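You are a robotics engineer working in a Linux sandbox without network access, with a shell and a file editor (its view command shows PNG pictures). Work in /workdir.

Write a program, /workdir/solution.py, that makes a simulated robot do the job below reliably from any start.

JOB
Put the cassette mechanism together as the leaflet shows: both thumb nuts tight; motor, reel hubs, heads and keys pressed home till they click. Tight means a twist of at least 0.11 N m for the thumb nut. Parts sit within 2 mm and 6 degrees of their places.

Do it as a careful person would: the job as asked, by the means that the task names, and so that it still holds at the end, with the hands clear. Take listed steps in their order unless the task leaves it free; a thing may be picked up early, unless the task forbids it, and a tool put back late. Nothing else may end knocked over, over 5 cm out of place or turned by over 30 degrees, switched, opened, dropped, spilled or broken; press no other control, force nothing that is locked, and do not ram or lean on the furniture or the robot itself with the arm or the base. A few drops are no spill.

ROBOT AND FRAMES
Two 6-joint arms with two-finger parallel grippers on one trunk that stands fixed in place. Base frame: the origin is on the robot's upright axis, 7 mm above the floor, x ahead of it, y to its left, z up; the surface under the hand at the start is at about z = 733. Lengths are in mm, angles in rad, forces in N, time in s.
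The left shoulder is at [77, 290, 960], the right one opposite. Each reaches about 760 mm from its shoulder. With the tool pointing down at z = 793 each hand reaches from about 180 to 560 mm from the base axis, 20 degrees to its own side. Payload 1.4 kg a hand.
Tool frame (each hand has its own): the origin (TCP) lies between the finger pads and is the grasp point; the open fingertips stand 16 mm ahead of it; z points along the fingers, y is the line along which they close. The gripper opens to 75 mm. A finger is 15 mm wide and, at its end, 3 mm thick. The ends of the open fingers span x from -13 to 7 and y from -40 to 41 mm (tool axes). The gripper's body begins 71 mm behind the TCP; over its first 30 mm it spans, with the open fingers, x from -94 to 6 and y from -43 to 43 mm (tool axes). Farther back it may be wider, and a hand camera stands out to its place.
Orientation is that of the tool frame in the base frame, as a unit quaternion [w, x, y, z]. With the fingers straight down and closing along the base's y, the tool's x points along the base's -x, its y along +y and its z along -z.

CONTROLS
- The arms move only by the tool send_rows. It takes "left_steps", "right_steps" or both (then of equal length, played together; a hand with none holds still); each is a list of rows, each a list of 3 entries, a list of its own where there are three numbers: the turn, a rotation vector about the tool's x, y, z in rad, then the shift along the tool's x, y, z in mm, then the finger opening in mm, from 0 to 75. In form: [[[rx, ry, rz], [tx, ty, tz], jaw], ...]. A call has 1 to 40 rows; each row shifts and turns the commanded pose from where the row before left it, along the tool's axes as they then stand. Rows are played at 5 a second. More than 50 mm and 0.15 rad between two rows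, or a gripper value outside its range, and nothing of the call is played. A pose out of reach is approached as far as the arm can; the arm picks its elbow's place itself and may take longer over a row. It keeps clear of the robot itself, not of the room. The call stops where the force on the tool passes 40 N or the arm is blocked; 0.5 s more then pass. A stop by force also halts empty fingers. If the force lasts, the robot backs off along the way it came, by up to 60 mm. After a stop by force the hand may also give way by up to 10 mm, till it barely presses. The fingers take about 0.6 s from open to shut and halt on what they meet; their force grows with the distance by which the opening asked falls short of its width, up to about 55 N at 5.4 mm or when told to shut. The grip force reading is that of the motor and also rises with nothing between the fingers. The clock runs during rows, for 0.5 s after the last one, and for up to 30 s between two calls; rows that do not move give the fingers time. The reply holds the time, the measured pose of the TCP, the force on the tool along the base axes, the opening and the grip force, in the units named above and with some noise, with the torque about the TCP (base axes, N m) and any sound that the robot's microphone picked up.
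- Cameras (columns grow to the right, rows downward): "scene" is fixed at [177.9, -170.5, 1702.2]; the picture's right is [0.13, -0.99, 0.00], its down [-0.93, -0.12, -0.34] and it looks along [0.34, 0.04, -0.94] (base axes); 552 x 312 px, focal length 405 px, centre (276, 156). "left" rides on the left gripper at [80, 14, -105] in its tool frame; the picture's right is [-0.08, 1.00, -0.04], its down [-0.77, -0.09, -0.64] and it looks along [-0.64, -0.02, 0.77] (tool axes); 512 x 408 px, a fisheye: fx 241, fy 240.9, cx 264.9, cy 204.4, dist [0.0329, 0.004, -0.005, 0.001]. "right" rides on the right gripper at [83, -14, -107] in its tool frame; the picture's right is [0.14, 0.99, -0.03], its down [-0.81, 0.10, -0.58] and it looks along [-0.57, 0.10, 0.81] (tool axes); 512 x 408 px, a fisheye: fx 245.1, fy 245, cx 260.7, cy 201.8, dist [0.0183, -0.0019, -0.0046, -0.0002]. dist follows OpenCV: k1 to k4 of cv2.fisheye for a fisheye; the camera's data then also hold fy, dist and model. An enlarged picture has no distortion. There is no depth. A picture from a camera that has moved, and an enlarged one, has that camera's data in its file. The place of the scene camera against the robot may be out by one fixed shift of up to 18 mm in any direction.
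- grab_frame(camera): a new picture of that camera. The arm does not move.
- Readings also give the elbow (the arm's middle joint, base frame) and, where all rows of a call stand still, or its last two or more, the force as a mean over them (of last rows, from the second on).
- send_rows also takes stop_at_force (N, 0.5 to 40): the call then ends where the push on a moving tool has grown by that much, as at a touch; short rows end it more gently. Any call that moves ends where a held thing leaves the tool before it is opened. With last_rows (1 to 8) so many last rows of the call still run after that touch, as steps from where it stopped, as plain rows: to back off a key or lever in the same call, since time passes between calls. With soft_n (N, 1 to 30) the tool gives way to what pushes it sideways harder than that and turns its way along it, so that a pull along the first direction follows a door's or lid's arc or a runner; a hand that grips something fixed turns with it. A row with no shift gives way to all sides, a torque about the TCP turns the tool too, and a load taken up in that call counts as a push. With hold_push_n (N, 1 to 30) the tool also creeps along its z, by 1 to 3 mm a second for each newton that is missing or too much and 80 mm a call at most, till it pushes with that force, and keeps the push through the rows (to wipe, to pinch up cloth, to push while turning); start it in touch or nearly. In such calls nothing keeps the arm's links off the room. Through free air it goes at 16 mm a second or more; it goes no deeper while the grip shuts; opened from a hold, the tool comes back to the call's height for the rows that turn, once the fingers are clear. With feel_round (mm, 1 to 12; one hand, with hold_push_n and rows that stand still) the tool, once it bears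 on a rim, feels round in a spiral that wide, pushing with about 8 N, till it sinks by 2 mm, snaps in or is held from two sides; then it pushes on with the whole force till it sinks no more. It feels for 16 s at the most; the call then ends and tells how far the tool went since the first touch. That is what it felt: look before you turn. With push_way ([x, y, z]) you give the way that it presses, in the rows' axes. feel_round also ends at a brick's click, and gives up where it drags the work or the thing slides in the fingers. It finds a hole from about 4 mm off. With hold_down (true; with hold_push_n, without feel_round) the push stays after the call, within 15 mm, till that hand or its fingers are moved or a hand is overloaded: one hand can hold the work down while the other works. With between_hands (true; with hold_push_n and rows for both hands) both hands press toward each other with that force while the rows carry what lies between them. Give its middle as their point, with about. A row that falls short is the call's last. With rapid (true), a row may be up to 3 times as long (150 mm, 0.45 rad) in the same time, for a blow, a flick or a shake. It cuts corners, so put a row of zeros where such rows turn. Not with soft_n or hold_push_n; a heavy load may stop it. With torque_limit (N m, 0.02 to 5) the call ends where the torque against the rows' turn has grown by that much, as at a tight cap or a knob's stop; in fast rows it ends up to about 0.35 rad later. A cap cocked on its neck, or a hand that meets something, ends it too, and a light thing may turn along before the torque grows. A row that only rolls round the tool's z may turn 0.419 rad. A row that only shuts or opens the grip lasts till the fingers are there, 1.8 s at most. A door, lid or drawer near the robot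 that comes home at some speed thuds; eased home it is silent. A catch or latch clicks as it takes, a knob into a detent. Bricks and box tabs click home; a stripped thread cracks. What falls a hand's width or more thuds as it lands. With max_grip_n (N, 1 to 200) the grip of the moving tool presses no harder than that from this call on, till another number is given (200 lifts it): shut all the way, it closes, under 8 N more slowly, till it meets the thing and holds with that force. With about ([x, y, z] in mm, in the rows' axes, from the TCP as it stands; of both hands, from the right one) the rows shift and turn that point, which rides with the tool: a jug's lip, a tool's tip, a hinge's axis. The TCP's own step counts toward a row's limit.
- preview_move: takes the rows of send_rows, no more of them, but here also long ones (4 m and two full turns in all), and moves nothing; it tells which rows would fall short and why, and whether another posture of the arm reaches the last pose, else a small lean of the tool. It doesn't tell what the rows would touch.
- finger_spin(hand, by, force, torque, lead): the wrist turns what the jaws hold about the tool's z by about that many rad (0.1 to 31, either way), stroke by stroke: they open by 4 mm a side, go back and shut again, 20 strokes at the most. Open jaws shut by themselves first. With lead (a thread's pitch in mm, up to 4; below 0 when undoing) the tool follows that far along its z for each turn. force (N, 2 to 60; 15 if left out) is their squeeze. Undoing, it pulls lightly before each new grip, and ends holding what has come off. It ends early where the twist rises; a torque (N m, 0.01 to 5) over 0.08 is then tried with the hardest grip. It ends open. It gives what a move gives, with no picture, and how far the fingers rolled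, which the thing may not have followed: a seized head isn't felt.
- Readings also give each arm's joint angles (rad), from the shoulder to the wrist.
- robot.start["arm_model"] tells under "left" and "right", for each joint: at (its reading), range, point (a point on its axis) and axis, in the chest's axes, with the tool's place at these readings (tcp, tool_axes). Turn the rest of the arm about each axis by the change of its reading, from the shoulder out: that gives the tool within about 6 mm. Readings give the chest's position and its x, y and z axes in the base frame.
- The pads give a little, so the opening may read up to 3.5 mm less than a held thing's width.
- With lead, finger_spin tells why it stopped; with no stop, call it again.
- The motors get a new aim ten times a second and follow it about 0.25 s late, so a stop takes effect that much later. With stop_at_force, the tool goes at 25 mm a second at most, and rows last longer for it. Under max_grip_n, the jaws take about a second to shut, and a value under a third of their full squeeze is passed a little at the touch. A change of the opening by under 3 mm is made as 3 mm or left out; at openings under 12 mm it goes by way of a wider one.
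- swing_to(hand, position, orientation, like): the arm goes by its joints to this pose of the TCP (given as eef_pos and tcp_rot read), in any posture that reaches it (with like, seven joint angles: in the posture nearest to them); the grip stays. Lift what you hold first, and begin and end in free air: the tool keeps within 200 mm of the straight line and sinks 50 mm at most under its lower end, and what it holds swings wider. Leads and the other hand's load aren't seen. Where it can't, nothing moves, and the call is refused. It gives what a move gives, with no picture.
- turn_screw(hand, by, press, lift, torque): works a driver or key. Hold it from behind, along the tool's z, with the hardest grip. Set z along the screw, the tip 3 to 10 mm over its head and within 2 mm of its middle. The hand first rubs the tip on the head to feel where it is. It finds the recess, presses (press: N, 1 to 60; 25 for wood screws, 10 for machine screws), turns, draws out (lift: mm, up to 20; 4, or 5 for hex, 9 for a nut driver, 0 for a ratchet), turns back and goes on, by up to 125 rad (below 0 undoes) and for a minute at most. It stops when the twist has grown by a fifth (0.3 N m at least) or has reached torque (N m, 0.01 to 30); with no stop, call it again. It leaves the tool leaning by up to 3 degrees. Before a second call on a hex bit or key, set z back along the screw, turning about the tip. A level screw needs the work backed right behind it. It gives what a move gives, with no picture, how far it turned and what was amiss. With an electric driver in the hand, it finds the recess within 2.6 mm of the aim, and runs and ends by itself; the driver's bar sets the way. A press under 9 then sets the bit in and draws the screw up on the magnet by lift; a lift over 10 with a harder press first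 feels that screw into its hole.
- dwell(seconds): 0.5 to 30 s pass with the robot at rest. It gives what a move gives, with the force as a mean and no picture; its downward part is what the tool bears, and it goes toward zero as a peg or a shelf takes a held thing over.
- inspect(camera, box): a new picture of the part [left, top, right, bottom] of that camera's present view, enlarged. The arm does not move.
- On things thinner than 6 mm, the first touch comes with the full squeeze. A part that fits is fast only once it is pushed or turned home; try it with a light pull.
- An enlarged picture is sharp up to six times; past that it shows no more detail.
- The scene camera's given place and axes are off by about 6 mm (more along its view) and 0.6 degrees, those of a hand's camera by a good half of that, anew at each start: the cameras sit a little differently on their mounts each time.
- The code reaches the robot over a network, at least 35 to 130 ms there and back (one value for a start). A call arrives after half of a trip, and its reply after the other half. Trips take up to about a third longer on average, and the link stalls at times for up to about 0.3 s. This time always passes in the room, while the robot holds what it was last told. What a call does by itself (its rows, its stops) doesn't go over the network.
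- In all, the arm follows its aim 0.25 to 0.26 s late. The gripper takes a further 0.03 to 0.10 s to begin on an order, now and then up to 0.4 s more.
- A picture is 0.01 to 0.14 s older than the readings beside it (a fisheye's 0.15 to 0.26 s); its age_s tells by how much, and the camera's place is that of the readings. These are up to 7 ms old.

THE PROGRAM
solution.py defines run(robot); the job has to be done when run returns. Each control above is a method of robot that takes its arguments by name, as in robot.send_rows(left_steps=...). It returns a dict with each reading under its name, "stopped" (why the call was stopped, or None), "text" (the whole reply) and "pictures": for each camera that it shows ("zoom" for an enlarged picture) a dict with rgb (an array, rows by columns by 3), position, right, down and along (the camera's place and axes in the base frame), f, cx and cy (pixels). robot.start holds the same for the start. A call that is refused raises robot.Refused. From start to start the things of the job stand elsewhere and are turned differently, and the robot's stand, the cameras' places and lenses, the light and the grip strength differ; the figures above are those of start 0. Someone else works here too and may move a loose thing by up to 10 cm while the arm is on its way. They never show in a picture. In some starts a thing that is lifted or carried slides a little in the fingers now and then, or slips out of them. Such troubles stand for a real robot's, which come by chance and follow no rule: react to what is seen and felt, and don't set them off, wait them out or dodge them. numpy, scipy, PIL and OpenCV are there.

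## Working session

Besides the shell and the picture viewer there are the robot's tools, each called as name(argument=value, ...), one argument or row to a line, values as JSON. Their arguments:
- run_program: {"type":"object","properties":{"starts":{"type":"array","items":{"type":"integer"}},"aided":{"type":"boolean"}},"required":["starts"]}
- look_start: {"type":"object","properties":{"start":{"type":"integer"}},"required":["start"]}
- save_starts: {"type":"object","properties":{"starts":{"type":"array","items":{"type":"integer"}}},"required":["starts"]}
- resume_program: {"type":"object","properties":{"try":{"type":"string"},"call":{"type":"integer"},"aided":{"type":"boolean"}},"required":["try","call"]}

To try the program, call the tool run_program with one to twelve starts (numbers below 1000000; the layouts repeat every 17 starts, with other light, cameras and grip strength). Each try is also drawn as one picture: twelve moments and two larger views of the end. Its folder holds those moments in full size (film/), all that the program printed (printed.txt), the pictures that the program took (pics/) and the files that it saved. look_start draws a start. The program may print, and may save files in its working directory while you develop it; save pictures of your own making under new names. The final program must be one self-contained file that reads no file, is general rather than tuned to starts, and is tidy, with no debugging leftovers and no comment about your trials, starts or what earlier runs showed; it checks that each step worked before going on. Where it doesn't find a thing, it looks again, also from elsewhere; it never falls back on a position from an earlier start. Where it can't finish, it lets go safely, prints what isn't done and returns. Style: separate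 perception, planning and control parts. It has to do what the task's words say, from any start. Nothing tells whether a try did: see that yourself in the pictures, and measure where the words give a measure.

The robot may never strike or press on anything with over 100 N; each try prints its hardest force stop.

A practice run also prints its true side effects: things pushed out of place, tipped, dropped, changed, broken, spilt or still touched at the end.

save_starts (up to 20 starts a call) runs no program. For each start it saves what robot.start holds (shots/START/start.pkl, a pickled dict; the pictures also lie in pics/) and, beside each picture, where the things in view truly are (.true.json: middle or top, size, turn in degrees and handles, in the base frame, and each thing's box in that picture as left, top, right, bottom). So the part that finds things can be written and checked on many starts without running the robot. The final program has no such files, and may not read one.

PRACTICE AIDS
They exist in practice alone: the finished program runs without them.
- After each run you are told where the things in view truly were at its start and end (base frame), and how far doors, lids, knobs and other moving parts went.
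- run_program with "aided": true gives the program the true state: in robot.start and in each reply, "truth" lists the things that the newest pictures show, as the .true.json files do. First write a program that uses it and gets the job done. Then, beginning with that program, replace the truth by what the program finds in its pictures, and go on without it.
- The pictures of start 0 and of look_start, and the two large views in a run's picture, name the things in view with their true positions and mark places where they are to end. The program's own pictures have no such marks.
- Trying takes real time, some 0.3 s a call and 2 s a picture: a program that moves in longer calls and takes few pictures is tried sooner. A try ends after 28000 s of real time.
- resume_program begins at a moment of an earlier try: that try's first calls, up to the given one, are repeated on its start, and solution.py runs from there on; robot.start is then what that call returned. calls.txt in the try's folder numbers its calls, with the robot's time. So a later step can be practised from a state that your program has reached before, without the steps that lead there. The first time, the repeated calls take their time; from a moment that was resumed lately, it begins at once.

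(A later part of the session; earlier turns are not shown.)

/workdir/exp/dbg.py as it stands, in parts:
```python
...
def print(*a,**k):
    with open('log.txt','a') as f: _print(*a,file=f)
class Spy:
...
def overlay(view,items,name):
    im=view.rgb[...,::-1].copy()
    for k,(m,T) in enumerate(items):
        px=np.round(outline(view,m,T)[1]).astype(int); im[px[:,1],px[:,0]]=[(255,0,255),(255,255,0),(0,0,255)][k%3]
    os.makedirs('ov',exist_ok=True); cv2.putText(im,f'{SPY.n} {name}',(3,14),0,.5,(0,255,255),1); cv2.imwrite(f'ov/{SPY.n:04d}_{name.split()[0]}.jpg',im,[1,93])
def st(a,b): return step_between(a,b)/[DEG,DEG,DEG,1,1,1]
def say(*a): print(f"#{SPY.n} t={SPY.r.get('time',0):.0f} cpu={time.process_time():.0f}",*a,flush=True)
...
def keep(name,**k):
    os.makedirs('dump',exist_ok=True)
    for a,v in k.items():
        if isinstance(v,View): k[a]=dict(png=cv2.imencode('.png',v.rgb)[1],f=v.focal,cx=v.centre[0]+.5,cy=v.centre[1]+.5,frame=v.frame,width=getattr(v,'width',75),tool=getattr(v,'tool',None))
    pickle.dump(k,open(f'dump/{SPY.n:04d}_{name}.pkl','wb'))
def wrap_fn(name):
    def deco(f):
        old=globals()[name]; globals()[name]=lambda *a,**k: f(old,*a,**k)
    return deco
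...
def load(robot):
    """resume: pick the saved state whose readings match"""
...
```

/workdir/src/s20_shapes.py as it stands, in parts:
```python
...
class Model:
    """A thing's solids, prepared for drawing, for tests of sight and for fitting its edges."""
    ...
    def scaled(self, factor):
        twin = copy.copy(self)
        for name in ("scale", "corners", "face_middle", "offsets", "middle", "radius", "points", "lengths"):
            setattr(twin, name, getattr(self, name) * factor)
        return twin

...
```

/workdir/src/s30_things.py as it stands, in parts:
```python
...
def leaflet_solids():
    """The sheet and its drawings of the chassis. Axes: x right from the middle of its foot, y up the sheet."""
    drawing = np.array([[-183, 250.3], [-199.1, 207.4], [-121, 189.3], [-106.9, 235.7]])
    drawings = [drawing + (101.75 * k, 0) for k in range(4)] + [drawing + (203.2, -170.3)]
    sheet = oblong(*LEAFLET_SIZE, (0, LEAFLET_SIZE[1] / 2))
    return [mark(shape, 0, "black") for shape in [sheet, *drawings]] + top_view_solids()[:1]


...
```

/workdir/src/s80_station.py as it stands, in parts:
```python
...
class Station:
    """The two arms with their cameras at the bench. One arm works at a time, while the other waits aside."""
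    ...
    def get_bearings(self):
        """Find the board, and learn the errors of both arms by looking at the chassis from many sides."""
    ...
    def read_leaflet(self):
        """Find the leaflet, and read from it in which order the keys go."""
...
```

```bash
cd /workdir && cat src/s85*.py src/s90*.py
```

```text
# =====================================================================================
# CONTROL: handling a part
# =====================================================================================


class Handling:
    """One hand's work on one part: taking it, and setting it down, putting it in its seat or making it fast."""

    # Where to aim after taps that missed a seat: toward the camera and across, in parts of the seat's slack.
    AIMS = 0.8 * np.array([(0, 0), (0, 0), (1, 0), (-1, 0), (0, 1), (0, -1), (0, 0), (2, 0), (-2, 0)])
    NUT_GRIP, FULL_GRIP = 16, 200  # N; the lighter grip slips on a tight nut and so spares its thread

    def __init__(self, station, part, carry):
        self.station, self.bench, self.part, self.carry = station, station.bench, part, carry
        self.arm, self.camera = station.arms[carry.hand], station.cameras[carry.hand]
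        self.grasp, self.taken_at = carry.grasp, None
        self.chassis = self.bench.frame  # as this hand's camera last saw it

    # ---- looking

    def _close_view(self):
        part, radius = self.part, self.part.kind.model.radius + 9
        things = [(model, shift(0, 0, -2.5) @ frame) for model, frame in self.bench.things(part, sure=True)]
        return self.camera.view(part.middle, radius).among(things, part.middle, radius)

    def _see_lying(self):
        view = self._close_view()
        seen = refind_lying(view, self.part.kind, self.part.frame)
        if seen.support < 0.5:
            raise Setback(f"the {self.part.kind.name} isn't where it was")
        self.part.frame = seen.frame
        return view

    def _see_held(self):
        part, tool = self.part, self.arm.tool
        if not -4 < self.arm.width - self.carry.width < 2.5:
            raise Setback(f"the {part.kind.name} isn't in the fingers as it should be")
        part.frame = tool @ inv(self.grasp)
        view = self._close_view()
        seen = refind_held(view, part.kind, part.frame, tool)
        if seen.support < 0.45:
            raise Setback(f"the {part.kind.name} can't be made out in the fingers")
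        part.frame, self.grasp = seen.frame, inv(seen.frame) @ tool
        return view

    def _see_seat(self, close, place):
        """Where the part of a close view is, in the frame of its place on the chassis."""
        part = self.part
        views = [close, self.camera.view(apply(self.camera.frame, 100 * Lookouts.BEST_SIGHT) + 0.4 * (part.middle - close.eye), 100)]
        fitted = [(other.kind.plain, self.chassis @ inv(self.bench.frame) @ other.frame, 1.0)
                  for other in self.bench.parts if other.seat and other is not part]
        for view in views:
            view.screens = view.screens[:2] + fitted + [(part.kind.plain, part.frame, 1.0)]
        prior = stiffness(0.01, 3)
        rough = fit(views[1:], self.bench.chassis, self.chassis, prior, (14, 10, 7, 5, 3))
        seen = fit(views, self.bench.chassis, rough.frame, prior, (5, 3, 2, 2), self.chassis)
        if seen.support < 0.45:
            raise Setback("the chassis can't be made out")
        self.chassis = seen.frame
        return inv(self.chassis @ place) @ part.frame

    def _reckon(self, place):
        """Where the held part is, in the frame of its place, going by the arm's readings."""
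        return inv(self.chassis @ place) @ self.arm.tool @ inv(self.grasp)

    def _aside(self, off):
        """How far the part's holes or pegs are beside what they go with."""
        span = 55 if self.part.kind.large else 0 if self.part.kind.round else 4
        ends = np.array([span * EX, -span * EX])
        return np.linalg.norm((apply(off, ends) - ends)[:, :2], axis=1).max()

    # ---- taking and letting go

    def _come_down(self, tool, held=None):
        arm = self.arm
        self.station.travel(arm.hand, arm.joints_for(shift(0, 0, 18) @ tool), held)
        arm.descend(tool, 15)
        arm.trim(tool, 0.8)

    def _headroom(self):
        """How far over the grasp the fingers are clear of the part."""
        part = self.part
        lowest = placed((part.frame @ self.grasp)[None], Room.FINGERS)[2].min()
        return apply(part.frame, part.kind.plain.corners)[:, 2].max() + 10 - lowest

    def _miss(self):
        """How far the tool is off the grasp, along its axes."""
        return step_between(self.part.frame @ self.grasp, self.arm.tool)[3:]

    def hover(self):
        """Go over the part and look at it; tell how far it is from where it was thought to be."""
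        self.arm.opening = self.carry.opening
        tool = self.part.frame @ self.grasp
        self._come_down(shift(0, 0, self._headroom()) @ tool)
        self._see_lying()
        return np.linalg.norm((self.part.frame @ self.grasp - tool)[:3, 3])

    def straddle(self):
        """Bring the open fingers down round the part."""
        arm, part = self.arm, self.part
        for attempt in range(8):
            leeway = np.array([1, 1.8, 1]) * (1 + 0.15 * attempt)
            arm.descend(part.frame @ self.grasp, self._headroom())
            arm.trim(part.frame @ self.grasp, 0.5)
            if np.linalg.norm(self._miss() / leeway) < 1.5:
                self._see_lying()
                if np.linalg.norm(self._miss() / leeway) < 1:
                    return
        raise Setback(f"the fingers didn't get round the {part.kind.name}")

    def grip(self):
        arm = self.arm
        arm.set_fingers(0, max_grip_n=self.FULL_GRIP)
        self.taken_at, arm.clicked = arm.tool, False
        self.grasp = inv(self.part.frame) @ arm.tool @ shift(-self._miss() * EY)

    def lift(self):
        self.arm.rise(self._headroom())
        self._see_held()

    def set_down(self, tool):
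        """Lower the part to the surface under a frame of the tool, and let it go there."""
        arm, part = self.arm, self.part
        floor = self.station.room(part).under(part.kind, tool @ inv(self.grasp))
        self._come_down(shift(0, 0, floor + 6 - part.kind.foot(tool @ inv(self.grasp))) @ tool, part)
        arm.sink(part.kind.foot(arm.tool @ inv(self.grasp)) - floor + 4)
        self.let_go()
        down = max(part.kind.rests, key=lambda down: -part.frame[2, :3] @ down)
        frame = turn(swing(part.frame[:3, :3] @ down, -EZ), part.middle) @ part.frame
        part.frame = shift(0, 0, floor - part.kind.foot(frame)) @ frame

    def let_go(self):
        arm = self.arm
        arm.relax()
        self.part.frame = arm.tool @ inv(self.grasp)
        arm.set_fingers(max(self.carry.width, arm.width + 2) + TIGHT_GAP)
        arm.rise(30)

    # ---- seating

    def _best_place(self, seat):
        """The part's frame on the chassis, turned the way that suits the hand."""
        places = shift(seat.place) @ self.part.kind.twins
        room = self.station.room(self.part)
        costs = np.min([room.pose_costs(self.arm.hand, shift(0, 0, proud) @ self.bench.frame @ places @ self.grasp,
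                                        self.carry.width) + 2 * proud for proud in range(5)], 0)
        if not np.isfinite(costs.min()):
            raise Setback(f"the {self.part.kind.name} can't be fitted as it is held")
        return places[costs.argmin()]

    def insert(self, seat):
        """Put the held part in its seat, press it home if it clicks, and let it go."""
        place = self._best_place(seat)
        height = self._enter(seat, place)
        self.part.seat = seat
        if seat.hold == "click":
            self.press()
        else:
            self.arm.rise(-2 * self.arm.TRAIL - height - 2 * (seat.hold == "loose"))
        self.let_go()

    def _enter(self, seat, place):
        """Tap the part on its seat till it slips in; tell how far it then has to go."""
        arm, depth, taps = self.arm, seat.entry - seat.place[2], 0
        self._come_down(self.chassis @ shift(0, 0, depth + 7) @ place @ self.grasp, self.part)
        self._see_seat(self._see_held(), place)
        sight = rot(heading(apply(inv(self.chassis), self.camera.frame[:3, 3]) - seat.place) * EZ)
        for attempt in range(30):
            aimed = shift(sight[:, :2] @ self.AIMS[taps] * seat.slack) @ place
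            tool = self.chassis @ shift(0, 0, depth) @ aimed @ self.grasp
            arm.descend(tool, 10)
            arm.trim(tool, 0.5)
            if self._aside(self._reckon(aimed)) > seat.slack * (0.55 + 0.02 * attempt):
                continue
            arm.sink(6)
            if self._reckon(place)[2, 3] > depth - 4:
                self._wiggle(2 if self.part.kind.large else 5)
            if arm.clicked:
                return 0.0
            off = self._see_seat(self._see_held(), place)
            if self._aside(off) < 2.5 and off[2, 3] < depth - (3.5 if seat.hold != "click" else 1.5):
                return off[2, 3]
            taps += 1
            if taps == len(self.AIMS):
                break
        raise Setback(f"the {self.part.kind.name} didn't find its seat")

    def _wiggle(self, force):
        """Press down and to all sides in turn, so that the part slides down its lead-in."""
        arm = self.arm
        point, rest = (arm.tool @ inv(self.grasp))[:3, 3], arm.joints
        round_about = [(0.2 * np.cos(angle), 0.2 * np.sin(angle), -1) for angle in np.arange(6) * np.pi / 3]
        arm.go([rest + arm.pushing(point, force * np.array(way)) for way in [-0.7 * EZ, -EZ, *round_about, -EZ, -0.4 * EZ]])

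    def press(self):
        """Press the held part down, harder and harder, till it clicks."""
        arm, force = self.arm, 2
        point, rest = (arm.tool @ inv(self.grasp))[:3, 3], arm.joints
        while not arm.clicked and force < 34 and np.linalg.norm(arm.force) < 33:
            force += 4
            arm.follow([rest + arm.pushing(point, share * force * -EZ) for share in (0.9, 1)])
        self.part.fast = arm.clicked
        arm.follow([rest + arm.pushing(point, force / 2 * -EZ), arm.joints])

    def tighten(self, stroke):
        """Turn the straddled nut stroke by stroke, till the fingers slip on it."""
        arm, part = self.arm, self.part
        axis, start = part.frame[:3, 3], part.frame @ self.grasp
        arc = np.array([turn(-angle * EZ, axis) @ start for angle in np.linspace(0, stroke, 2 + int(stroke / 0.14))])
        twists = []
        for count in range(int(7 * 2 * np.pi / stroke)):
            arm.set_fingers(0, max_grip_n=self.NUT_GRIP)
            postures = arm.joints_for(shift(0, 0, -arm.TRAIL - 2) @ arc)
            arm.follow([*postures, *[postures[-1]] * 3])
            twists.append(arm.twist(axis))
            arm.relax()
            arm.set_fingers(self.carry.opening)
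            part.fast = len(twists) > 1 and min(twists[-2:]) > min(*twists, 0.2) + 0.14
            if part.fast:
                break
            arc = shift(0, 0, -0.3 * (count < 7)) @ arc
            arm.go(arm.joints_for(arc[::-1]))
            arm.trim(arc[0], 0.3)
            for _ in range(4):
                if np.linalg.norm(step_between(arc[0], arm.tool)[3:] / (3, 3, 2)) < 1:
                    break
                arm.descend(arc[0], 5)
                arm.trim(arc[0], 0.5)
        arm.rise(30)

    def check(self):
        """Look whether the part, now let go, is in its seat; tell how far it stands proud."""
        part, seat = self.part, self.part.seat
        place = min(shift(seat.place) @ part.kind.twins, key=lambda twin: np.abs(self.chassis @ twin - part.frame)[:3, :3].max())
        view = self._see_lying()
        off = self._see_seat(view, place)
        self.bench.slide(self.chassis, 0.3)
        if self._aside(off) > 3 or angle_between(off[:3, 2], EZ) > 10 * DEG:
            part.seat = None
            raise Setback(f"the {part.kind.name} isn't in its seat")
        part.frame = self.bench.frame @ place
        sight = apply(inv(self.chassis @ place), view.eye)
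        return off[2, 3] - sight[2] * (off[:2, 3] @ sight[:2]) / (sight[:2] @ sight[:2] + 0.1 * sight[2] ** 2)


# =====================================================================================
# THE JOB
# =====================================================================================


class Assembly:
    def __init__(self, station):
        self.station = station

    def locate(self, name):
        """A loose part of this kind that is known for sure."""
        station, near = self.station, None
        for _ in range(8):
            loose = [part for part in station.bench.parts if part.kind.name == name and not part.seat]
            if not loose:
                station.search([name] * (1 + sum(part.kind.name == name for part in station.bench.parts)), 8, near)
                continue
            part = max(loose, key=lambda part: part.likeness)
            if part.likeness > 0.7:
                return part
            near = part.middle
            part = station.look_again(part)
            if part and part.kind.name == name and part.sure:
                return part
        raise Setback(f"no {name} was found")

    def fit(self, seat):
        """Get a part into this seat and make it fast, trying again after setbacks."""
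        failed = []
        for _ in range(16):
            self.handling = None
            try:
                part = next((part for part in self.station.bench.parts if part.seat is seat), None)
                if part:
                    self._fasten(part)
                else:
                    part = self.locate(seat.kind)
                    self._carry(part, seat, failed)
                if part.seat and self.handling.check() < 1.6 and (part.fast or seat.hold == "loose"):
                    return
            except Setback as setback:
                print(f"{seat.kind}: {setback}")
                if self.handling:
                    failed.append(self.handling.carry)
                    self._recover(self.handling)
        raise Setback(f"the {seat.kind} couldn't be fitted")

    def _plan(self, part, seat, failed=()):
        station = self.station
        proud = 2 * ("head" in seat.kind and not part.seat)
        planner = CarryPlanner(station.room(part), part.kind, station.bench.frame @ shift(seat.place + proud * EZ))
        carry = planner.plan(part.frame, failed)
        if carry is None:
            part.likeness = 0.5
            raise Setback(f"the {seat.kind} can't be reached")
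        return carry

    def _carry(self, part, seat, failed):
        """Take a loose part to its seat, or to a stop on its way."""
        carry = self._plan(part, seat, failed)
        handling = self.handling = Handling(self.station, part, carry)
        if handling.hover() > 5:
            return
        handling.straddle()
        handling.grip()
        handling.lift()
        if carry.goal is None:
            handling.insert(seat)
        else:
            handling.set_down(carry.goal @ carry.grasp)
            part.likeness = 0.5

    def _fasten(self, part):
        """Take hold of a part in its seat, and turn it tight or press it home."""
        station, seat = self.station, part.seat
        if seat.hold == "thread":
            carry, stroke = plan_turning(station.room(part), part.kind, part.frame)
        else:
            carry = self._plan(part, seat)
        handling = self.handling = Handling(station, part, carry)
        handling.hover()
        handling.straddle()
        if seat.hold == "thread":
            handling.tighten(stroke)
        else:
            handling.grip()
            if seat.hold == "click":
                handling.press()
            else:
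                handling._wiggle(6)
            handling.let_go()

    def _recover(self, handling):
        """Get the hand free after a setback: what it still holds is put back where it was taken."""
        arm, part = handling.arm, handling.part
        if arm.opening:
            arm.rise(30)
        elif arm.width > 1.5 and not part.seat:
            arm.rise(25)
            part.frame = arm.tool @ inv(handling.grasp)
            handling.set_down(handling.taken_at)
        else:
            handling.let_go()
        if not part.seat:
            part.likeness = 0.5
```

```bash
cd /workdir && cat exp/dbg.py exp/e13.py tools/fake.py tools/plan_test.py tools/lg.sh tools/sub.py tools/mk.sh tools/load.py
```

```text
import pickle, time, os, traceback, glob
np.set_printoptions(precision=2,suppress=True,linewidth=170)
LIMIT=800; _print=print; SEATS=[]; START=int((os.getcwd().split('start')+['-1'])[1])
def print(*a,**k):
    with open('log.txt','a') as f: _print(*a,file=f)
class Spy:
    def __init__(s,robot):
        s.robot=robot; s.start=robot.start; s.Refused=robot.Refused; s.n=0; s.truth={}; s.r=robot.start; s.note(robot.start); s.verbose=False
    def note(s,r):
        for t in r.get('truth') or []:
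            L=s.truth.setdefault(t['name'],[])
            L[:]=[u for u in L if np.linalg.norm(np.subtract(u['centre'],t['centre']))>6 and t['name'] in('reel gear','thumb nut','reel hub')]+[t]
        if 'truth' in r: s.fresh=r['truth']
    def __getattr__(s,name):
        def call(**k):
            if os.path.exists('/workdir/STOP') or os.path.exists('STOP') or s.r.get('time',0)>LIMIT: raise RuntimeError('stopped by me')
            s.n+=1; r=getattr(s.robot,name)(**k); s.note(r)
            if 'time' in r:
                s.r=r
                odd=[l for l in r['text'].split('\n') if not l.startswith(('left_','left joints','right_','right joints','time','chest','head'))]
                if odd or r['stopped']: print(f'   #{s.n} REPLY',r['stopped'],odd)
            return r
        return call
def overlay(view,items,name):
    im=view.rgb[...,::-1].copy()
    for k,(m,T) in enumerate(items):
        px=np.round(outline(view,m,T)[1]).astype(int); im[px[:,1],px[:,0]]=[(255,0,255),(255,255,0),(0,0,255)][k%3]
    os.makedirs('ov',exist_ok=True); cv2.putText(im,f'{SPY.n} {name}',(3,14),0,.5,(0,255,255),1); cv2.imwrite(f'ov/{SPY.n:04d}_{name.split()[0]}.jpg',im,[1,93])
def st(a,b): return step_between(a,b)/[DEG,DEG,DEG,1,1,1]
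def say(*a): print(f"#{SPY.n} t={SPY.r.get('time',0):.0f} cpu={time.process_time():.0f}",*a,flush=True)
def state(S):
    c=S.calibration; b=S.bench
    return dict(mounts=c.given_mounts,errors=c.errors,chassis=c.chassis,scale=c.scale,leaflet=tuple(b.leaflet),frame=b.frame,
      parts=[(p.kind.name,p.frame,p.seat and tuple(p.seat),p.likeness) for p in b.parts],lens={h:k.lens for h,k in S.cameras.items()},
      arms={h:(a.command,a.play,a.opening) for h,a in S.arms.items()},at_work=S.at_work,truth=SPY.truth)
TN={'motor':'drive motor'}
def truth_off(name,mid):
    L=SPY.truth.get(TN.get(name,name+' cap'*('key' in name)),[])
    if not L: return None
    t=min(L,key=lambda t:np.linalg.norm(mid-t['centre'])); return mid-t['centre'],t['tilt']
def keep(name,**k):
    os.makedirs('dump',exist_ok=True)
    for a,v in k.items():
        if isinstance(v,View): k[a]=dict(png=cv2.imencode('.png',v.rgb)[1],f=v.focal,cx=v.centre[0]+.5,cy=v.centre[1]+.5,frame=v.frame,width=getattr(v,'width',75),tool=getattr(v,'tool',None))
    pickle.dump(k,open(f'dump/{SPY.n:04d}_{name}.pkl','wb'))
def wrap_fn(name):
    def deco(f):
        old=globals()[name]; globals()[name]=lambda *a,**k: f(old,*a,**k)
    return deco
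def wrap_m(cls,name):
    def deco(f):
        old=getattr(cls,name); setattr(cls,name,lambda *a,**k: f(old,*a,**k))
    return deco
@wrap_m(Camera,'view')
def _(old,s,*a):
    v=old(s,*a); v.width=s.arm.width; v.tool=s.arm.tool; return v
@wrap_fn('unexplained_spots')
def _(old,v,b):
    sp=old(v,b); w=copy.copy(v); w.rgb=v.rgb.copy()
    for k,p in enumerate(v.project(sp).astype(int)): cv2.circle(w.rgb,tuple(map(int,p)),14,(255,0,0),1); cv2.putText(w.rgb,str(k),(int(p[0])+12,int(p[1])-8),0,.4,(255,0,0),1)
    overlay(w,[],'tile'); keep('tile',view=v,parts=[(p.kind.name,p.frame) for p in b.parts]); say('tile',len(sp)); return sp
@wrap_fn('recognise')
def _(old,v,b,spot,kinds):
    if not kinds: return None
    p=old(v,b,spot,kinds)
    if p or kinds[0].name!='deck plate':
        keep('spot',view=v,spot=spot,kinds=[k.name for k in kinds],parts=[(q.kind.name,q.frame) for q in b.parts],got=p and (p.kind.name,p.frame))
        sup=p and round(p.likeness,2)
        overlay(v,[(p.kind.model,p.frame)] if p else [],f'spot {p and p.kind.name} {sup}')
        say('  spot',spot.round(),*((p.kind.name,sup,'up',p.frame[2,:3],truth_off(p.kind.name,p.middle)) if p else ()))
    return p
def save(S,order,name='state'):
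    os.makedirs('st',exist_ok=True); pickle.dump(dict(state(S),order=order,calls=SPY.n),open(f'st/{SPY.n:04d}_{name}.pkl' if name!='state' else 'state.pkl','wb'))
def load(robot):
    """resume: pick the saved state whose readings match"""
    import glob
    for f in sorted(glob.glob('/workdir/runs/*/st/*.pkl'),reverse=True):
        d=pickle.load(open(f,'rb'))
        if abs(d['time']-robot.start['time'])<.3 and all(np.abs(np.subtract(d['pos'][h],robot.start[h+'_eef_pos'])).max()<.5 for h in SIDES): break
    else:
        f=[f for f in sorted(glob.glob(f'/workdir/runs/{FROM}_start{START}/st/*.pkl')) if pickle.load(open(f,'rb'))['time']<robot.start['time']][-1]; d=pickle.load(open(f,'rb')); d['arms']=None
    print('resumed',f); robot.start['pictures']=d['lens']; S=Station(robot); c=S.calibration
    c.given_mounts,c.errors,c.chassis,c.scale=d['mounts'],d['errors'],d['frame'],d['scale']; S.set_bench(leaflet=Fit(*d['leaflet'])); b=S.bench
    SEATS[:]=seats(d['order'],b.scale)
    for n,f,s,l in d['parts']: b.parts.append(Part(b.kinds[n],f,l)); b.parts[-1].seat=s and min((q for q in SEATS if q.kind==n),key=lambda q:np.linalg.norm(q.place-s[1])); b.parts[-1].fast=bool(s)
    for h,a in S.arms.items(): a.command,a.play,a.opening=d['arms'][h] if d['arms'] else (a.joints,a.play,a.width)
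    S.at_work=d['at_work']; SPY.n=d['calls']; SPY.truth=d['truth']
    return S,d['order']
_state=state
def state(S): 
    d=dict(_state(S),time=SPY.r['time'],pos={h:SPY.r[h+'_eef_pos'] for h in SIDES})
    d['lens']={h:dict(l,rgb=np.broadcast_to(np.uint8(0),l['rgb'].shape)[...,:0]) for h,l in d['lens'].items()}; return d
for _n in ('refind_lying','refind_held'):
    @wrap_fn(_n)
    def _(old,v,k,T,*a,_n=_n):
        r=old(v,k,T,*a); overlay(v,[(k.plain,r.frame),v.screens[0][:2]],f'{_n[7:]} {k.name} {r.support:.2f}'); keep(_n,view=v,kind=k.name,guess=T,got=r.frame)
        d=r.frame[:3,3]-T[:3,3]
        if 'lying' in _n or np.abs(st(T,r.frame)).max()>.4: say('  ',_n[7:],round(r.support,2),(d@v.tool[:3,:3]).round(1),(rotvec(r.frame@inv(T))@v.tool[:3,:3]/DEG).round())
        return r
@wrap_m(Handling,'_see_seat')
def _(old,s,close,place):
    c0=s.chassis; F=[]; f0=globals()['fit']
    def spy(*a,**k): r=f0(*a,**k); F.append((a[0],r)); return r
    globals()['fit']=spy
    try: off=old(s,close,place)
    finally:
        globals()['fit']=f0
        if F and len(F[-1][0])>1: overlay(F[-1][0][1],[(s.bench.chassis,F[-1][1].frame)],f'seat {F[-1][1].support:.2f}')
    keep('seat',view=F[-1][0][0],kind=s.part.kind.name,seat=s.chassis@place,got=s.part.frame,chassis=s.chassis,wide=F[-1][0][1]); cam=inv(s.chassis@place)@s.camera.frame; a=heading(cam[:3,3]); 
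    say('   seat',round(F[-1][1].support,2),'ch',st(c0@place,s.chassis@place)[3:].round(1),'OFF',rot(-a*EZ)@off[:3,3],(rotvec(off)/DEG).round(1)); return off
@wrap_m(Arm,'descend')
def _(old,s,T,*a):
    old(s,T,*a); a[0]==15 or say('   desc',(s.tool[:3,3]-T[:3,3]).round(1),'Fz',s.force[2])
@wrap_m(Arm,'sink')
def _(old,s,*a):
    T=s.tool; old(s,*a); say('   sink',(s.tool[:3,3]-T[:3,3]).round(1),'F',s.force)
@wrap_m(Handling,'_wiggle')
def _(old,s,*a):
    T=s.arm.tool; old(s,*a); say('   wiggle',(s.arm.tool[:3,3]-T[:3,3]).round(1),'F',s.arm.force)
@wrap_m(Arm,'set_fingers')
def _(old,s,o,**k):
    T=s.tool; old(s,o,**k); say('   fingers',round(o,1),'->',s.width,(s.tool[:3,3]-T[:3,3]).round(1))
@wrap_m(Arm,'pushing')
def _(old,s,p,f,*a):
    if -f[2]%4==2 and -f[2]>6: say('   push',-f[2],'tool',s.tool[:3,3],'F',s.force)
    return old(s,p,f,*a)
@wrap_m(CarryPlanner,'plan')
def _(old,s,T,*a):
    r=old(s,T,*a); say('PLAN',s.kind.name,T[:3,3],r and (r.hand,round(r.width,1),round(r.opening,1),'cost',round(r.cost,1),'tilt',round(np.arccos(-(T@r.grasp)[2,2])/DEG),None if r.goal is None else r.goal[:3,3])); return r
@wrap_m(Handling,'check')
def _(old,s):
    r=old(s); say('   CHECK proud',round(r,2),'fast',s.part.fast,'truth',[t['centre'] for t in getattr(SPY,'fresh',[]) if t['name'].startswith(TN.get(s.part.kind.name,s.part.kind.name))]); return r
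@wrap_m(Arm,'twist')
def _(old,s,p):
    r=old(s,p); say('   twist',round(r,3),'F',s.force,'lag',round(rotvec(s.tool@inv(s.aim))[2]/DEG,2),'z',round(s.tool[2,3]-p[2],1)); return r
def begin(robot):
    global SPY
    SPY=Spy(robot)
    if robot.start['time']>1: return load(SPY)
    S=Station(SPY); S.get_bearings(); c=S.calibration; say(c.chassis[:3,3],c.scale)
    order=S.read_leaflet(); say(order); SEATS[:]=seats(order,S.bench.scale); names=[s.kind for s in SEATS]
    S.search(names,6); say('surveyed; missing',S.missing(names))
    for h in list(S.at_work): S.step_aside(h)
    save(S,order); save(S,order,'survey'); return S,order
PLAN={1:[6,7,8,9,10],2:[0,1,9,10,13],5:[6,7,8,9,10],7:[14,15,16,17,13],10:[11,12,13],11:[11,12,13],13:[14,15,16,17,13],14:[12,11,9,10]}
def run(robot):
    S,order=begin(robot); A=Assembly(S)
    for k in PLAN[START]:
        if any(p.seat is SEATS[k] for p in S.bench.parts): continue
        say('=====',k,SEATS[k].kind)
        try: A.fit(SEATS[k])
        except Setback as e: say('GAVE UP',e)
        except Exception as e: say(traceback.format_exc()); return
        save(S,order,f'seat{k}')
exec(open('/workdir/tools/load.py').read())
def restore(path):
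    d=pickle.load(open(path,'rb')); c=Calibration(d['mounts']); c.errors=d['errors']; c.chassis=d['chassis']; c.scale=d['scale']
    b=Bench(d['frame'],d['scale'],Fit(*d['leaflet']))
    for n,f,s,*l in d['parts']: b.parts.append(Part(b.kinds[n],f,*(l or [1]))); b.parts[-1].seat=s and Seat(*s)
    return c,b,d
def mkview(d):
    v=View(dict(rgb=cv2.imdecode(d['png'],1),f=d['f'],cx=d['cx'],cy=d['cy']),d['frame']); v.tool=d['tool']; v.width=d['width']
    v.screens=[(finger_model(d['width']),d['tool'],.8),(Camera.BODY,d['tool'],0)]; return v
def tname(n): return {'motor':'drive motor'}.get(n,n+' cap'*('key' in n))
def istrue(truth,name,frame,mid):
    for t in truth.get(tname(name),[]):
        if np.linalg.norm(mid-t['centre'])<13 and abs(np.arccos(np.clip(frame[2,2],-1,1))/DEG-t['tilt'])<15: return mid-t['centre']
exec(open('/workdir/tools/fake.py').read())
def upto(path,name):
    c,b,d=restore(path)
    for s in seats(d['order'],b.scale):
        if s.kind==name: return c,b,d,s
        ps=[p for p in b.parts if p.kind.name==s.kind and not p.seat]
        if not ps: ps=[Part(b.kinds[s.kind],None,1)]; b.parts+=ps
        ps[0].frame=b.frame@shift(s.place); ps[0].seat=s
#!/bin/bash
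# lg.sh run start : log after the survey, compacted
sed -n '/surveyed\|resumed/,$p' /workdir/runs/$1_start$2/log.txt | sed 's/np.float64//g; s/np.float32//g; s/array//g; s/ t=[0-9]* cpu=[0-9]*//; s/  */ /g; s/\[ /[/g' | grep -v '^ *File\|\^\^\|~~' | cut -c1-190
import glob
def sub(f,a,b):
    f=glob.glob(f'/workdir/src/s{f}*')[0] if isinstance(f,int) else f
    s=open(f).read(); assert s.count(a)==1,(f,a,s.count(a)); open(f,'w').write(s.replace(a,b))
def between(f,a,b,new):
    """replace from a up to (not including) b; b None = end"""
    f=glob.glob(f'/workdir/src/s{f}*')[0] if isinstance(f,int) else f
    s=open(f).read(); assert s.count(a)==1,(f,a,s.count(a)); i=s.index(a); j=s.index(b,i+1) if b else len(s); open(f,'w').write(s[:i]+new+s[j:])
#!/bin/bash
cd /workdir; cat src/s*.py "$@" > solution.py; python3 -m py_compile solution.py; date
import glob, os, sys, pickle, time
os.environ.setdefault('OPENBLAS_NUM_THREADS','1')
for _f in sorted(glob.glob('/workdir/src/s*.py')):
    exec(compile(open(_f).read(),_f,'exec'))
np.set_printoptions(precision=2,suppress=True,linewidth=170)
def camframe(p):
    R=np.c_[p['right'],p['down'],p['along']]; u,_,vt=np.linalg.svd(R)
    return pose(u@vt,p['position'])
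def draw(view,items,sc=1.0,crop=None,text=''):
    im=cv2.resize(view.rgb[...,::-1].copy(),None,fx=sc,fy=sc,interpolation=cv2.INTER_CUBIC)
    for k,(m,T) in enumerate(items):
        c,px,n,l=outline(view,m,T)
        for p in (px+.5)*sc-.5:
            x,y=int(round(p[0])),int(round(p[1]))
            if 0<=x<im.shape[1] and 0<=y<im.shape[0]: im[y,x]=[(255,0,255),(255,255,0),(0,0,255)][k%3]
    if crop is not None:
        c,h=crop; im=cv2.getRectSubPix(im,(h,h),tuple(map(float,np.round(np.array(c)*sc)+.5*(h%2==0))))
    cv2.putText(im,text,(3,12),0,0.42,(0,255,255),1)
    return im
def mont(ims,cols,out='/tmp/m.png'):
    h=max(i.shape[0] for i in ims); w=max(i.shape[1] for i in ims)
    M=np.zeros(((len(ims)+cols-1)//cols*h,cols*w,3),np.uint8)
    for k,i in enumerate(ims): M[k//cols*h:k//cols*h+i.shape[0],k%cols*w:k%cols*w+i.shape[1]]=i
    cv2.imwrite(out,M)
def bundle(build,par,views,frames,fixed=(),spacing=1.0,reaches=(6,4,3,2,2),sig=1.0,scale=1.0,prior=None):
    """refine shape parameters with a free pose per view"""
    names=[k for k in par if k not in fixed]; par=dict(par); frames=list(frames)
    sc=np.broadcast_to(scale,len(views))
    corners=lambda p: np.vstack([np.vstack([s.low,s.high]) for s in build(**p)])
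    for reach in reaches:
        m0=Model(build(**par),spacing); V0=corners(par)
        dV=np.stack([(corners({**par,k:par[k]+1e-3})-V0)/1e-3 for k in names],-1)
        n=len(names); blocks=[]
        for v,T,s in zip(views,frames,sc):
            m=m0.scaled(s)
            ch=outline(v,m,T)[0]
            rows,off,bel,size=edge_equations(v,m,T,reach,None)
            dP=(dV[m.edges[ch,0]]*(1-m.share[ch,None,None])+dV[m.edges[ch,1]]*m.share[ch,None,None])*s
            blocks.append((np.einsum('ij,ijk->ik',rows[:,3:6],dP),rows[:,:6],off,bel*size))
        x=np.zeros(n+6*len(views))
        for width in np.array([.8,.5,.3,.25])*reach:
            H=np.zeros((len(x),len(x))); g=np.zeros(len(x)); H[:n,:n]=np.eye(n)/sig**2
            for i,(A,B,off,w) in enumerate(blocks):
                idx=np.r_[:n,n+6*i:n+6*i+6]; J=np.c_[A,B]
                ww=w/(1+((off-J@x[idx])/width)**2)**2/(0.3*reach)**2
                H[np.ix_(idx,idx)]+=(J.T*ww)@J; g[idx]+=(J.T*ww)@off
                H[np.ix_(idx[n:],idx[n:])]+=stiffness(.1,10) if prior is None else prior
            x=np.linalg.solve(H,g)
        for k,d in zip(names,x): par[k]+=d
        frames=[nudge(T,x[n+6*i:n+6*i+6]) for i,T in enumerate(frames)]
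    sd=np.sqrt(np.diag(np.linalg.inv(H)))[:n]
    print(', '.join(f'{k}={par[k]:.2f}'+('' if s<.06 else f'(±{s:.2f})') for k,s in zip(names,sd)))
    return par,frames
```

```bash
cd /workdir && ls runs/022_start14 runs/022_start14/pics | tail -30; cat runs/022_start14/log.txt; cat runs/022_start14/printed.txt | head -30; cat tools/mont.py; cat tools/lm.py
```

```text
037_zoom.json
037_zoom.png
040_zoom.json
040_zoom.png
041_zoom.json
041_zoom.png
043_zoom.json
043_zoom.png
046_zoom.json
046_zoom.png
048_zoom.json
048_zoom.png
051_zoom.json
051_zoom.png
053_zoom.json
053_zoom.png
056_zoom.json
056_zoom.png
058_zoom.json
058_zoom.png
061_zoom.json
061_zoom.png
065_zoom.json
065_zoom.png
067_zoom.json
067_zoom.png
070_zoom.json
070_zoom.png
074_zoom.json
074_zoom.png
#47 t=86 cpu=8 [445.11 -47.57 751.37] 0.9806059405949447
Traceback (most recent call last):
  File "solution.py", line 2388, in run
    S,order=begin(robot); A=Assembly(S)
            ~~~~~^^^^^^^
  File "solution.py", line 2382, in begin
    order=S.read_leaflet(); say(order); SEATS[:]=seats(order,S.bench.scale); names=[s.kind for s in SEATS]
  File "solution.py", line 1810, in read_leaflet
    raise Setback("the leaflet wasn't found")
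<run_path>.Setback: the leaflet wasn't found
import sys, cv2, numpy as np
# usage: mont.py out cols scale files...
out,cols,sc=sys.argv[1],int(sys.argv[2]),float(sys.argv[3])
ims=[]
for f in sys.argv[4:]:
    im=cv2.imread(f); im=cv2.resize(im,None,fx=sc,fy=sc,interpolation=cv2.INTER_CUBIC if sc>1 else cv2.INTER_AREA)
    cv2.putText(im,f.split('/')[-1][:-4],(3,12),0,0.45,(0,255,255),1); ims.append(im)
h=max(i.shape[0] for i in ims); w=max(i.shape[1] for i in ims)
rows=(len(ims)+cols-1)//cols
M=np.zeros((rows*h,cols*w,3),np.uint8)
for k,i in enumerate(ims): M[k//cols*h:k//cols*h+i.shape[0],k%cols*w:k%cols*w+i.shape[1]]=i
cv2.imwrite(out,M)
import sys, cv2, numpy as np, pickle, re
# usage: lm.py log.pkl regex cols scale [from to]
L=pickle.load(open(sys.argv[1],'rb')); cols=int(sys.argv[3]); sc=float(sys.argv[4])
ims=[]
for i,e in enumerate(L):
    if re.search(sys.argv[2],e['hand']+':'+e['tag']):
        im=cv2.resize(e['pic']['rgb'][...,::-1],None,fx=sc,fy=sc,interpolation=cv2.INTER_CUBIC if sc>1 else cv2.INTER_AREA)
        cv2.putText(im,f"{i} {e['hand'][0]} {e['tag']}",(3,12),0,0.45,(0,255,255),1); ims.append(im)
if len(sys.argv)>5: ims=ims[int(sys.argv[5]):int(sys.argv[6])]
h=max(i.shape[0] for i in ims); w=max(i.shape[1] for i in ims)
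rows=(len(ims)+cols-1)//cols
M=np.zeros((rows*h,cols*w,3),np.uint8)
for k,i in enumerate(ims): M[k//cols*h:k//cols*h+i.shape[0],k%cols*w:k%cols*w+i.shape[1]]=i
cv2.imwrite('/tmp/m.png',M)
```

```bash
cd /workdir && P=runs/022_start14/pics; python3 tools/mont.py /tmp/m.png 3 0.8 $P/061_zoom.png $P/065_zoom.png $P/067_zoom.png $P/070_zoom.png $P/074_zoom.png shots/14/pics/*scene.png; cat $P/061_zoom.json
```

```text
{"position": [379.5, 213.9, 966.7], "right": [0.6626, 0.7335, 0.1513], "down": [-0.2541, 0.0301, 0.9667], "along": [0.7045, -0.679, 0.2063], "f": 182.2, "cx": 390.7, "cy": 390.7, "age_s": 0.201}
```

View /tmp/m.png

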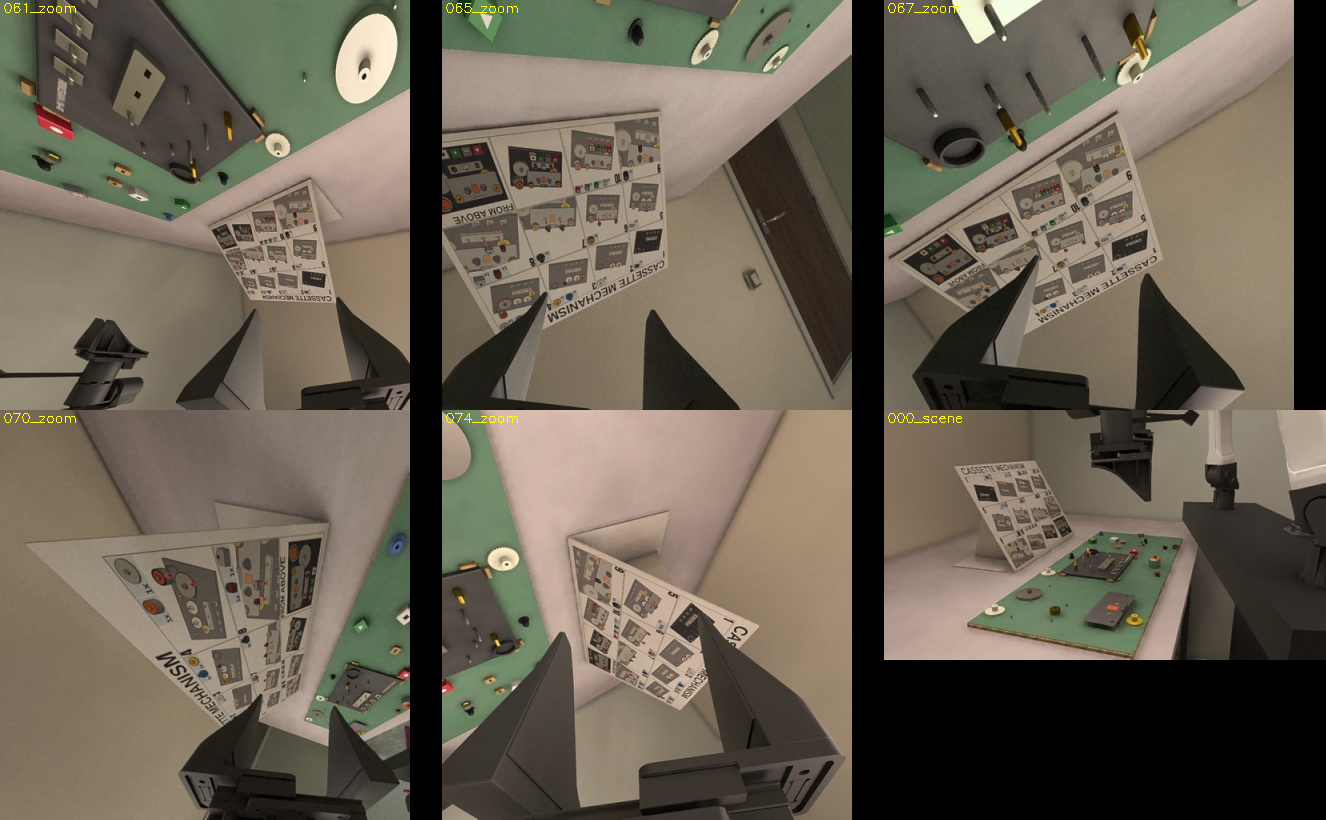

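```bash
cd /workdir && cat > /tmp/t1.py <<'E'
exec(open('/workdir/tools/fake.py').read())
import json
tr=json.load(open(glob.glob('/workdir/shots/14/pics/*scene.true.json')[0]))
for t in (tr if isinstance(tr,list) else tr.get('things',tr)): 
    if any(k in t['name'] for k in ('leaf','chassis','board')): print(t)
for k in (0,4,8):
    tr=json.load(open(glob.glob(f'/workdir/shots/{k}/pics/*scene.true.json')[0]))
    for t in (tr if isinstance(tr,list) else tr.get('things',tr)): 
        if any(k in t['name'] for k in ('leaf',)): print(t)
E
python3 /tmp/t1.py; cat runs/022_start14/calls.txt | sed -n 40,80p | cut -c1-150
```

```text
40 75.3 s send_rows
41 75.3 s inspect
42 78.6 s send_rows
43 78.6 s inspect
44 82.3 s send_rows
45 82.4 s inspect
46 85.6 s send_rows
47 85.7 s inspect
48 88.8 s send_rows
49 88.9 s inspect
50 92.8 s send_rows
51 95.4 s send_rows
52 95.4 s inspect
53 98.9 s send_rows
54 99.0 s inspect
55 104.8 s send_rows
56 104.9 s inspect
57 109.3 s send_rows
58 113.5 s send_rows
59 113.5 s inspect
```

```bash
cd /workdir && cat >> exp/dbg.py <<'E'
@wrap_fn('find_leaflet')
def _(old,vs,b):
    r=old(vs,b); say('leaflet',round(r.support,2),round(r.count),round(r.scale,3),st(b.frame,r.frame)); keep('leaf',view=vs[-1],frame=b.frame,scale=b.scale)
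    overlay(vs[-1],[(Model(leaflet_solids(),3).scaled(r.scale),r.frame)],'leaf'); return r
E
cat > exp/e15.py <<'E'
def run(robot):
    global SPY
    SPY=Spy(robot); S=Station(SPY); S.get_bearings(); c=S.calibration; say(c.chassis[:3,3],c.scale)
    try: order=S.read_leaflet(); say(order)
    except Setback as e: say(e)
E
tools/mk.sh exp/dbg.py exp/e15.py
```

```text
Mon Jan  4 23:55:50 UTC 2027
```

run_program(
  starts=[14,31],
  aided=true,
)

```text
start 14: the program ran to its end; ended at 118 s after 59 calls; force stops 0; side effects: none; picture: runs/027_start14/film.png
truly, at the start (base frame, mm): flywheel middle [537.0, 138.0, 752.0], turned -104.0 degrees; idler gear middle [442.0, -374.0, 752.0], turned 12.0 degrees; cam gear middle [323.0, 227.0, 752.0], turned 89.0 degrees; reel gear middle [529.0, 13.0, 752.0], turned 173.0 degrees; reel gear middle [577.0, 214.0, 752.0], turned 164.0 degrees; deck plate middle [366.0, 194.0, 760.0], turned 74.0 degrees; pinch roller middle [236.0, -225.0, 751.0], turned -22.0 degrees; drive motor middle [275.0, -62.0, 760.0], turned 104.0 degrees; thumb nut middle [466.0, 211.0, 751.0], turned 68.0 degrees; reel hub middle [496.0, -110.0, 753.0], turned -108.0 degrees; thumb nut middle [205.0, -227.0, 751.0], turned -132.0 degrees; reel hub middle [292.0, -287.0, 753.0], turned -50.0 degrees; play head middle [306.0, -254.0, 751.0], turned -26.0 degrees; erase head middle [270.0, 3.0, 750.0], turned -179.0 degrees; record key cap middle [328.0, -161.0, 752.0], turned 170.0 degrees; wind key cap middle [307.0, -365.0, 752.0], turned -173.0 degrees
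truly, at the end (base frame, mm): flywheel middle [537.0, 138.0, 752.0], turned -104.0 degrees; idler gear middle [442.0, -374.0, 752.0], turned 12.0 degrees; cam gear middle [323.0, 227.0, 752.0], turned 89.0 degrees; reel gear middle [529.0, 13.0, 752.0], turned 173.0 degrees; reel gear middle [577.0, 214.0, 752.0], turned 164.0 degrees; deck plate middle [366.0, 194.0, 760.0], turned 74.0 degrees; pinch roller middle [236.0, -225.0, 751.0], turned -22.0 degrees; drive motor middle [275.0, -62.0, 760.0], turned 104.0 degrees; thumb nut middle [466.0, 211.0, 751.0], turned 68.0 degrees; reel hub middle [496.0, -110.0, 753.0], turned -108.0 degrees; thumb nut middle [205.0, -227.0, 751.0], turned -132.0 degrees; reel hub middle [292.0, -287.0, 753.0], turned -50.0 degrees; play head middle [306.0, -254.0, 751.0], turned -26.0 degrees; erase head middle [270.0, 3.0, 750.0], turned -179.0 degrees; record key cap middle [328.0, -161.0, 752.0], turned 170.0 degrees; wind key cap middle [307.0, -365.0, 752.0], turned -173.0 degrees

start 31: the program ran to its end; ended at 139 s after 61 calls; force stops 0; side effects: none; picture: runs/027_start31/film.png
truly, at the start (base frame, mm): flywheel middle [537.0, 138.0, 752.0], turned -104.0 degrees; idler gear middle [442.0, -374.0, 752.0], turned 12.0 degrees; cam gear middle [323.0, 227.0, 752.0], turned 89.0 degrees; reel gear middle [529.0, 13.0, 752.0], turned 173.0 degrees; reel gear middle [577.0, 214.0, 752.0], turned 164.0 degrees; deck plate middle [366.0, 194.0, 760.0], turned 74.0 degrees; pinch roller middle [236.0, -225.0, 751.0], turned -22.0 degrees; drive motor middle [275.0, -62.0, 760.0], turned 104.0 degrees; thumb nut middle [466.0, 211.0, 751.0], turned 68.0 degrees; reel hub middle [496.0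, -110.0, 753.0], turned -108.0 degrees; thumb nut middle [205.0, -227.0, 751.0], turned -132.0 degrees; reel hub middle [292.0, -287.0, 753.0], turned -50.0 degrees; play head middle [306.0, -254.0, 751.0], turned -26.0 degrees; erase head middle [270.0, 3.0, 750.0], turned -179.0 degrees; record key cap middle [328.0, -161.0, 752.0], turned 170.0 degrees; wind key cap middle [307.0, -365.0, 752.0], turned -173.0 degrees
truly, at the end (base frame, mm): flywheel middle [537.0, 138.0, 752.0], turned -104.0 degrees; idler gear middle [442.0, -374.0, 752.0], turned 12.0 degrees; cam gear middle [323.0, 227.0, 752.0], turned 89.0 degrees; reel gear middle [529.0, 13.0, 752.0], turned 173.0 degrees; reel gear middle [577.0, 214.0, 752.0], turned 164.0 degrees; deck plate middle [366.0, 194.0, 760.0], turned 74.0 degrees; pinch roller middle [236.0, -225.0, 751.0], turned -22.0 degrees; drive motor middle [275.0, -62.0, 760.0], turned 104.0 degrees; thumb nut middle [466.0, 211.0, 751.0], turned 68.0 degrees; reel hub middle [496.0, -110.0, 753.0], turned -108.0 degrees; thumb nut middle [205.0, -227.0, 751.0], turned -132.0 degrees; reel hub middle [292.0, -287.0, 753.0], turned -50.0 degrees; play head middle [306.0, -254.0, 751.0], turned -26.0 degrees; erase head middle [270.0, 3.0, 750.0], turned -179.0 degrees; record key cap middle [328.0, -161.0, 752.0], turned 170.0 degrees; wind key cap middle [307.0, -365.0, 752.0], turned -173.0 degrees
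```

```bash
cd /workdir && cat runs/027_start14/log.txt runs/027_start31/log.txt; python3 tools/mont.py /tmp/m.png 3 0.8 runs/027_start14/ov/*leaf* runs/027_start31/ov/*leaf*
```

```text
#47 t=88 cpu=12 [445.32 -47.64 751.06] 0.981358791247807
#49 t=92 cpu=13 leaflet 0.52 109 0.972 [ 60.     0.75   1.27  22.29 156.6  -16.67]
#52 t=99 cpu=13 leaflet 0.48 262 0.971 [ 60.02   0.68   1.25  18.96 157.68 -16.52]
#54 t=102 cpu=14 leaflet 0.47 308 0.974 [ 60.06   1.33   2.17  17.18 161.83 -17.43]
#56 t=109 cpu=15 leaflet 0.51 264 0.971 [ 60.     1.02   2.06  22.69 157.72 -16.34]
#59 t=118 cpu=16 leaflet 0.48 229 0.978 [ 60.     1.18   2.06  21.86 155.54 -16.58]
#59 t=118 cpu=16 the leaflet wasn't found
#49 t=107 cpu=13 [444.9  -47.4  752.19] 0.9787908896864252
#51 t=112 cpu=13 leaflet 0.58 146 0.979 [ 59.97  -0.85  -1.49 109.87 171.48 -16.65]
#54 t=120 cpu=14 leaflet 0.44 285 0.971 [ 60.08   1.03   1.69  16.13 161.34 -15.95]
#56 t=125 cpu=16 leaflet 0.42 298 0.959 [ 59.98   1.43   2.35  18.   160.01 -17.22]
#59 t=133 cpu=17 leaflet 0.39 252 0.972 [ 60.     1.25   2.14  19.82 165.04 -16.95]
#61 t=139 cpu=18 leaflet 0.54 304 0.975 [ 60.01   1.1    1.77  23.16 155.75 -16.67]
#61 t=139 cpu=18 the leaflet wasn't found
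```

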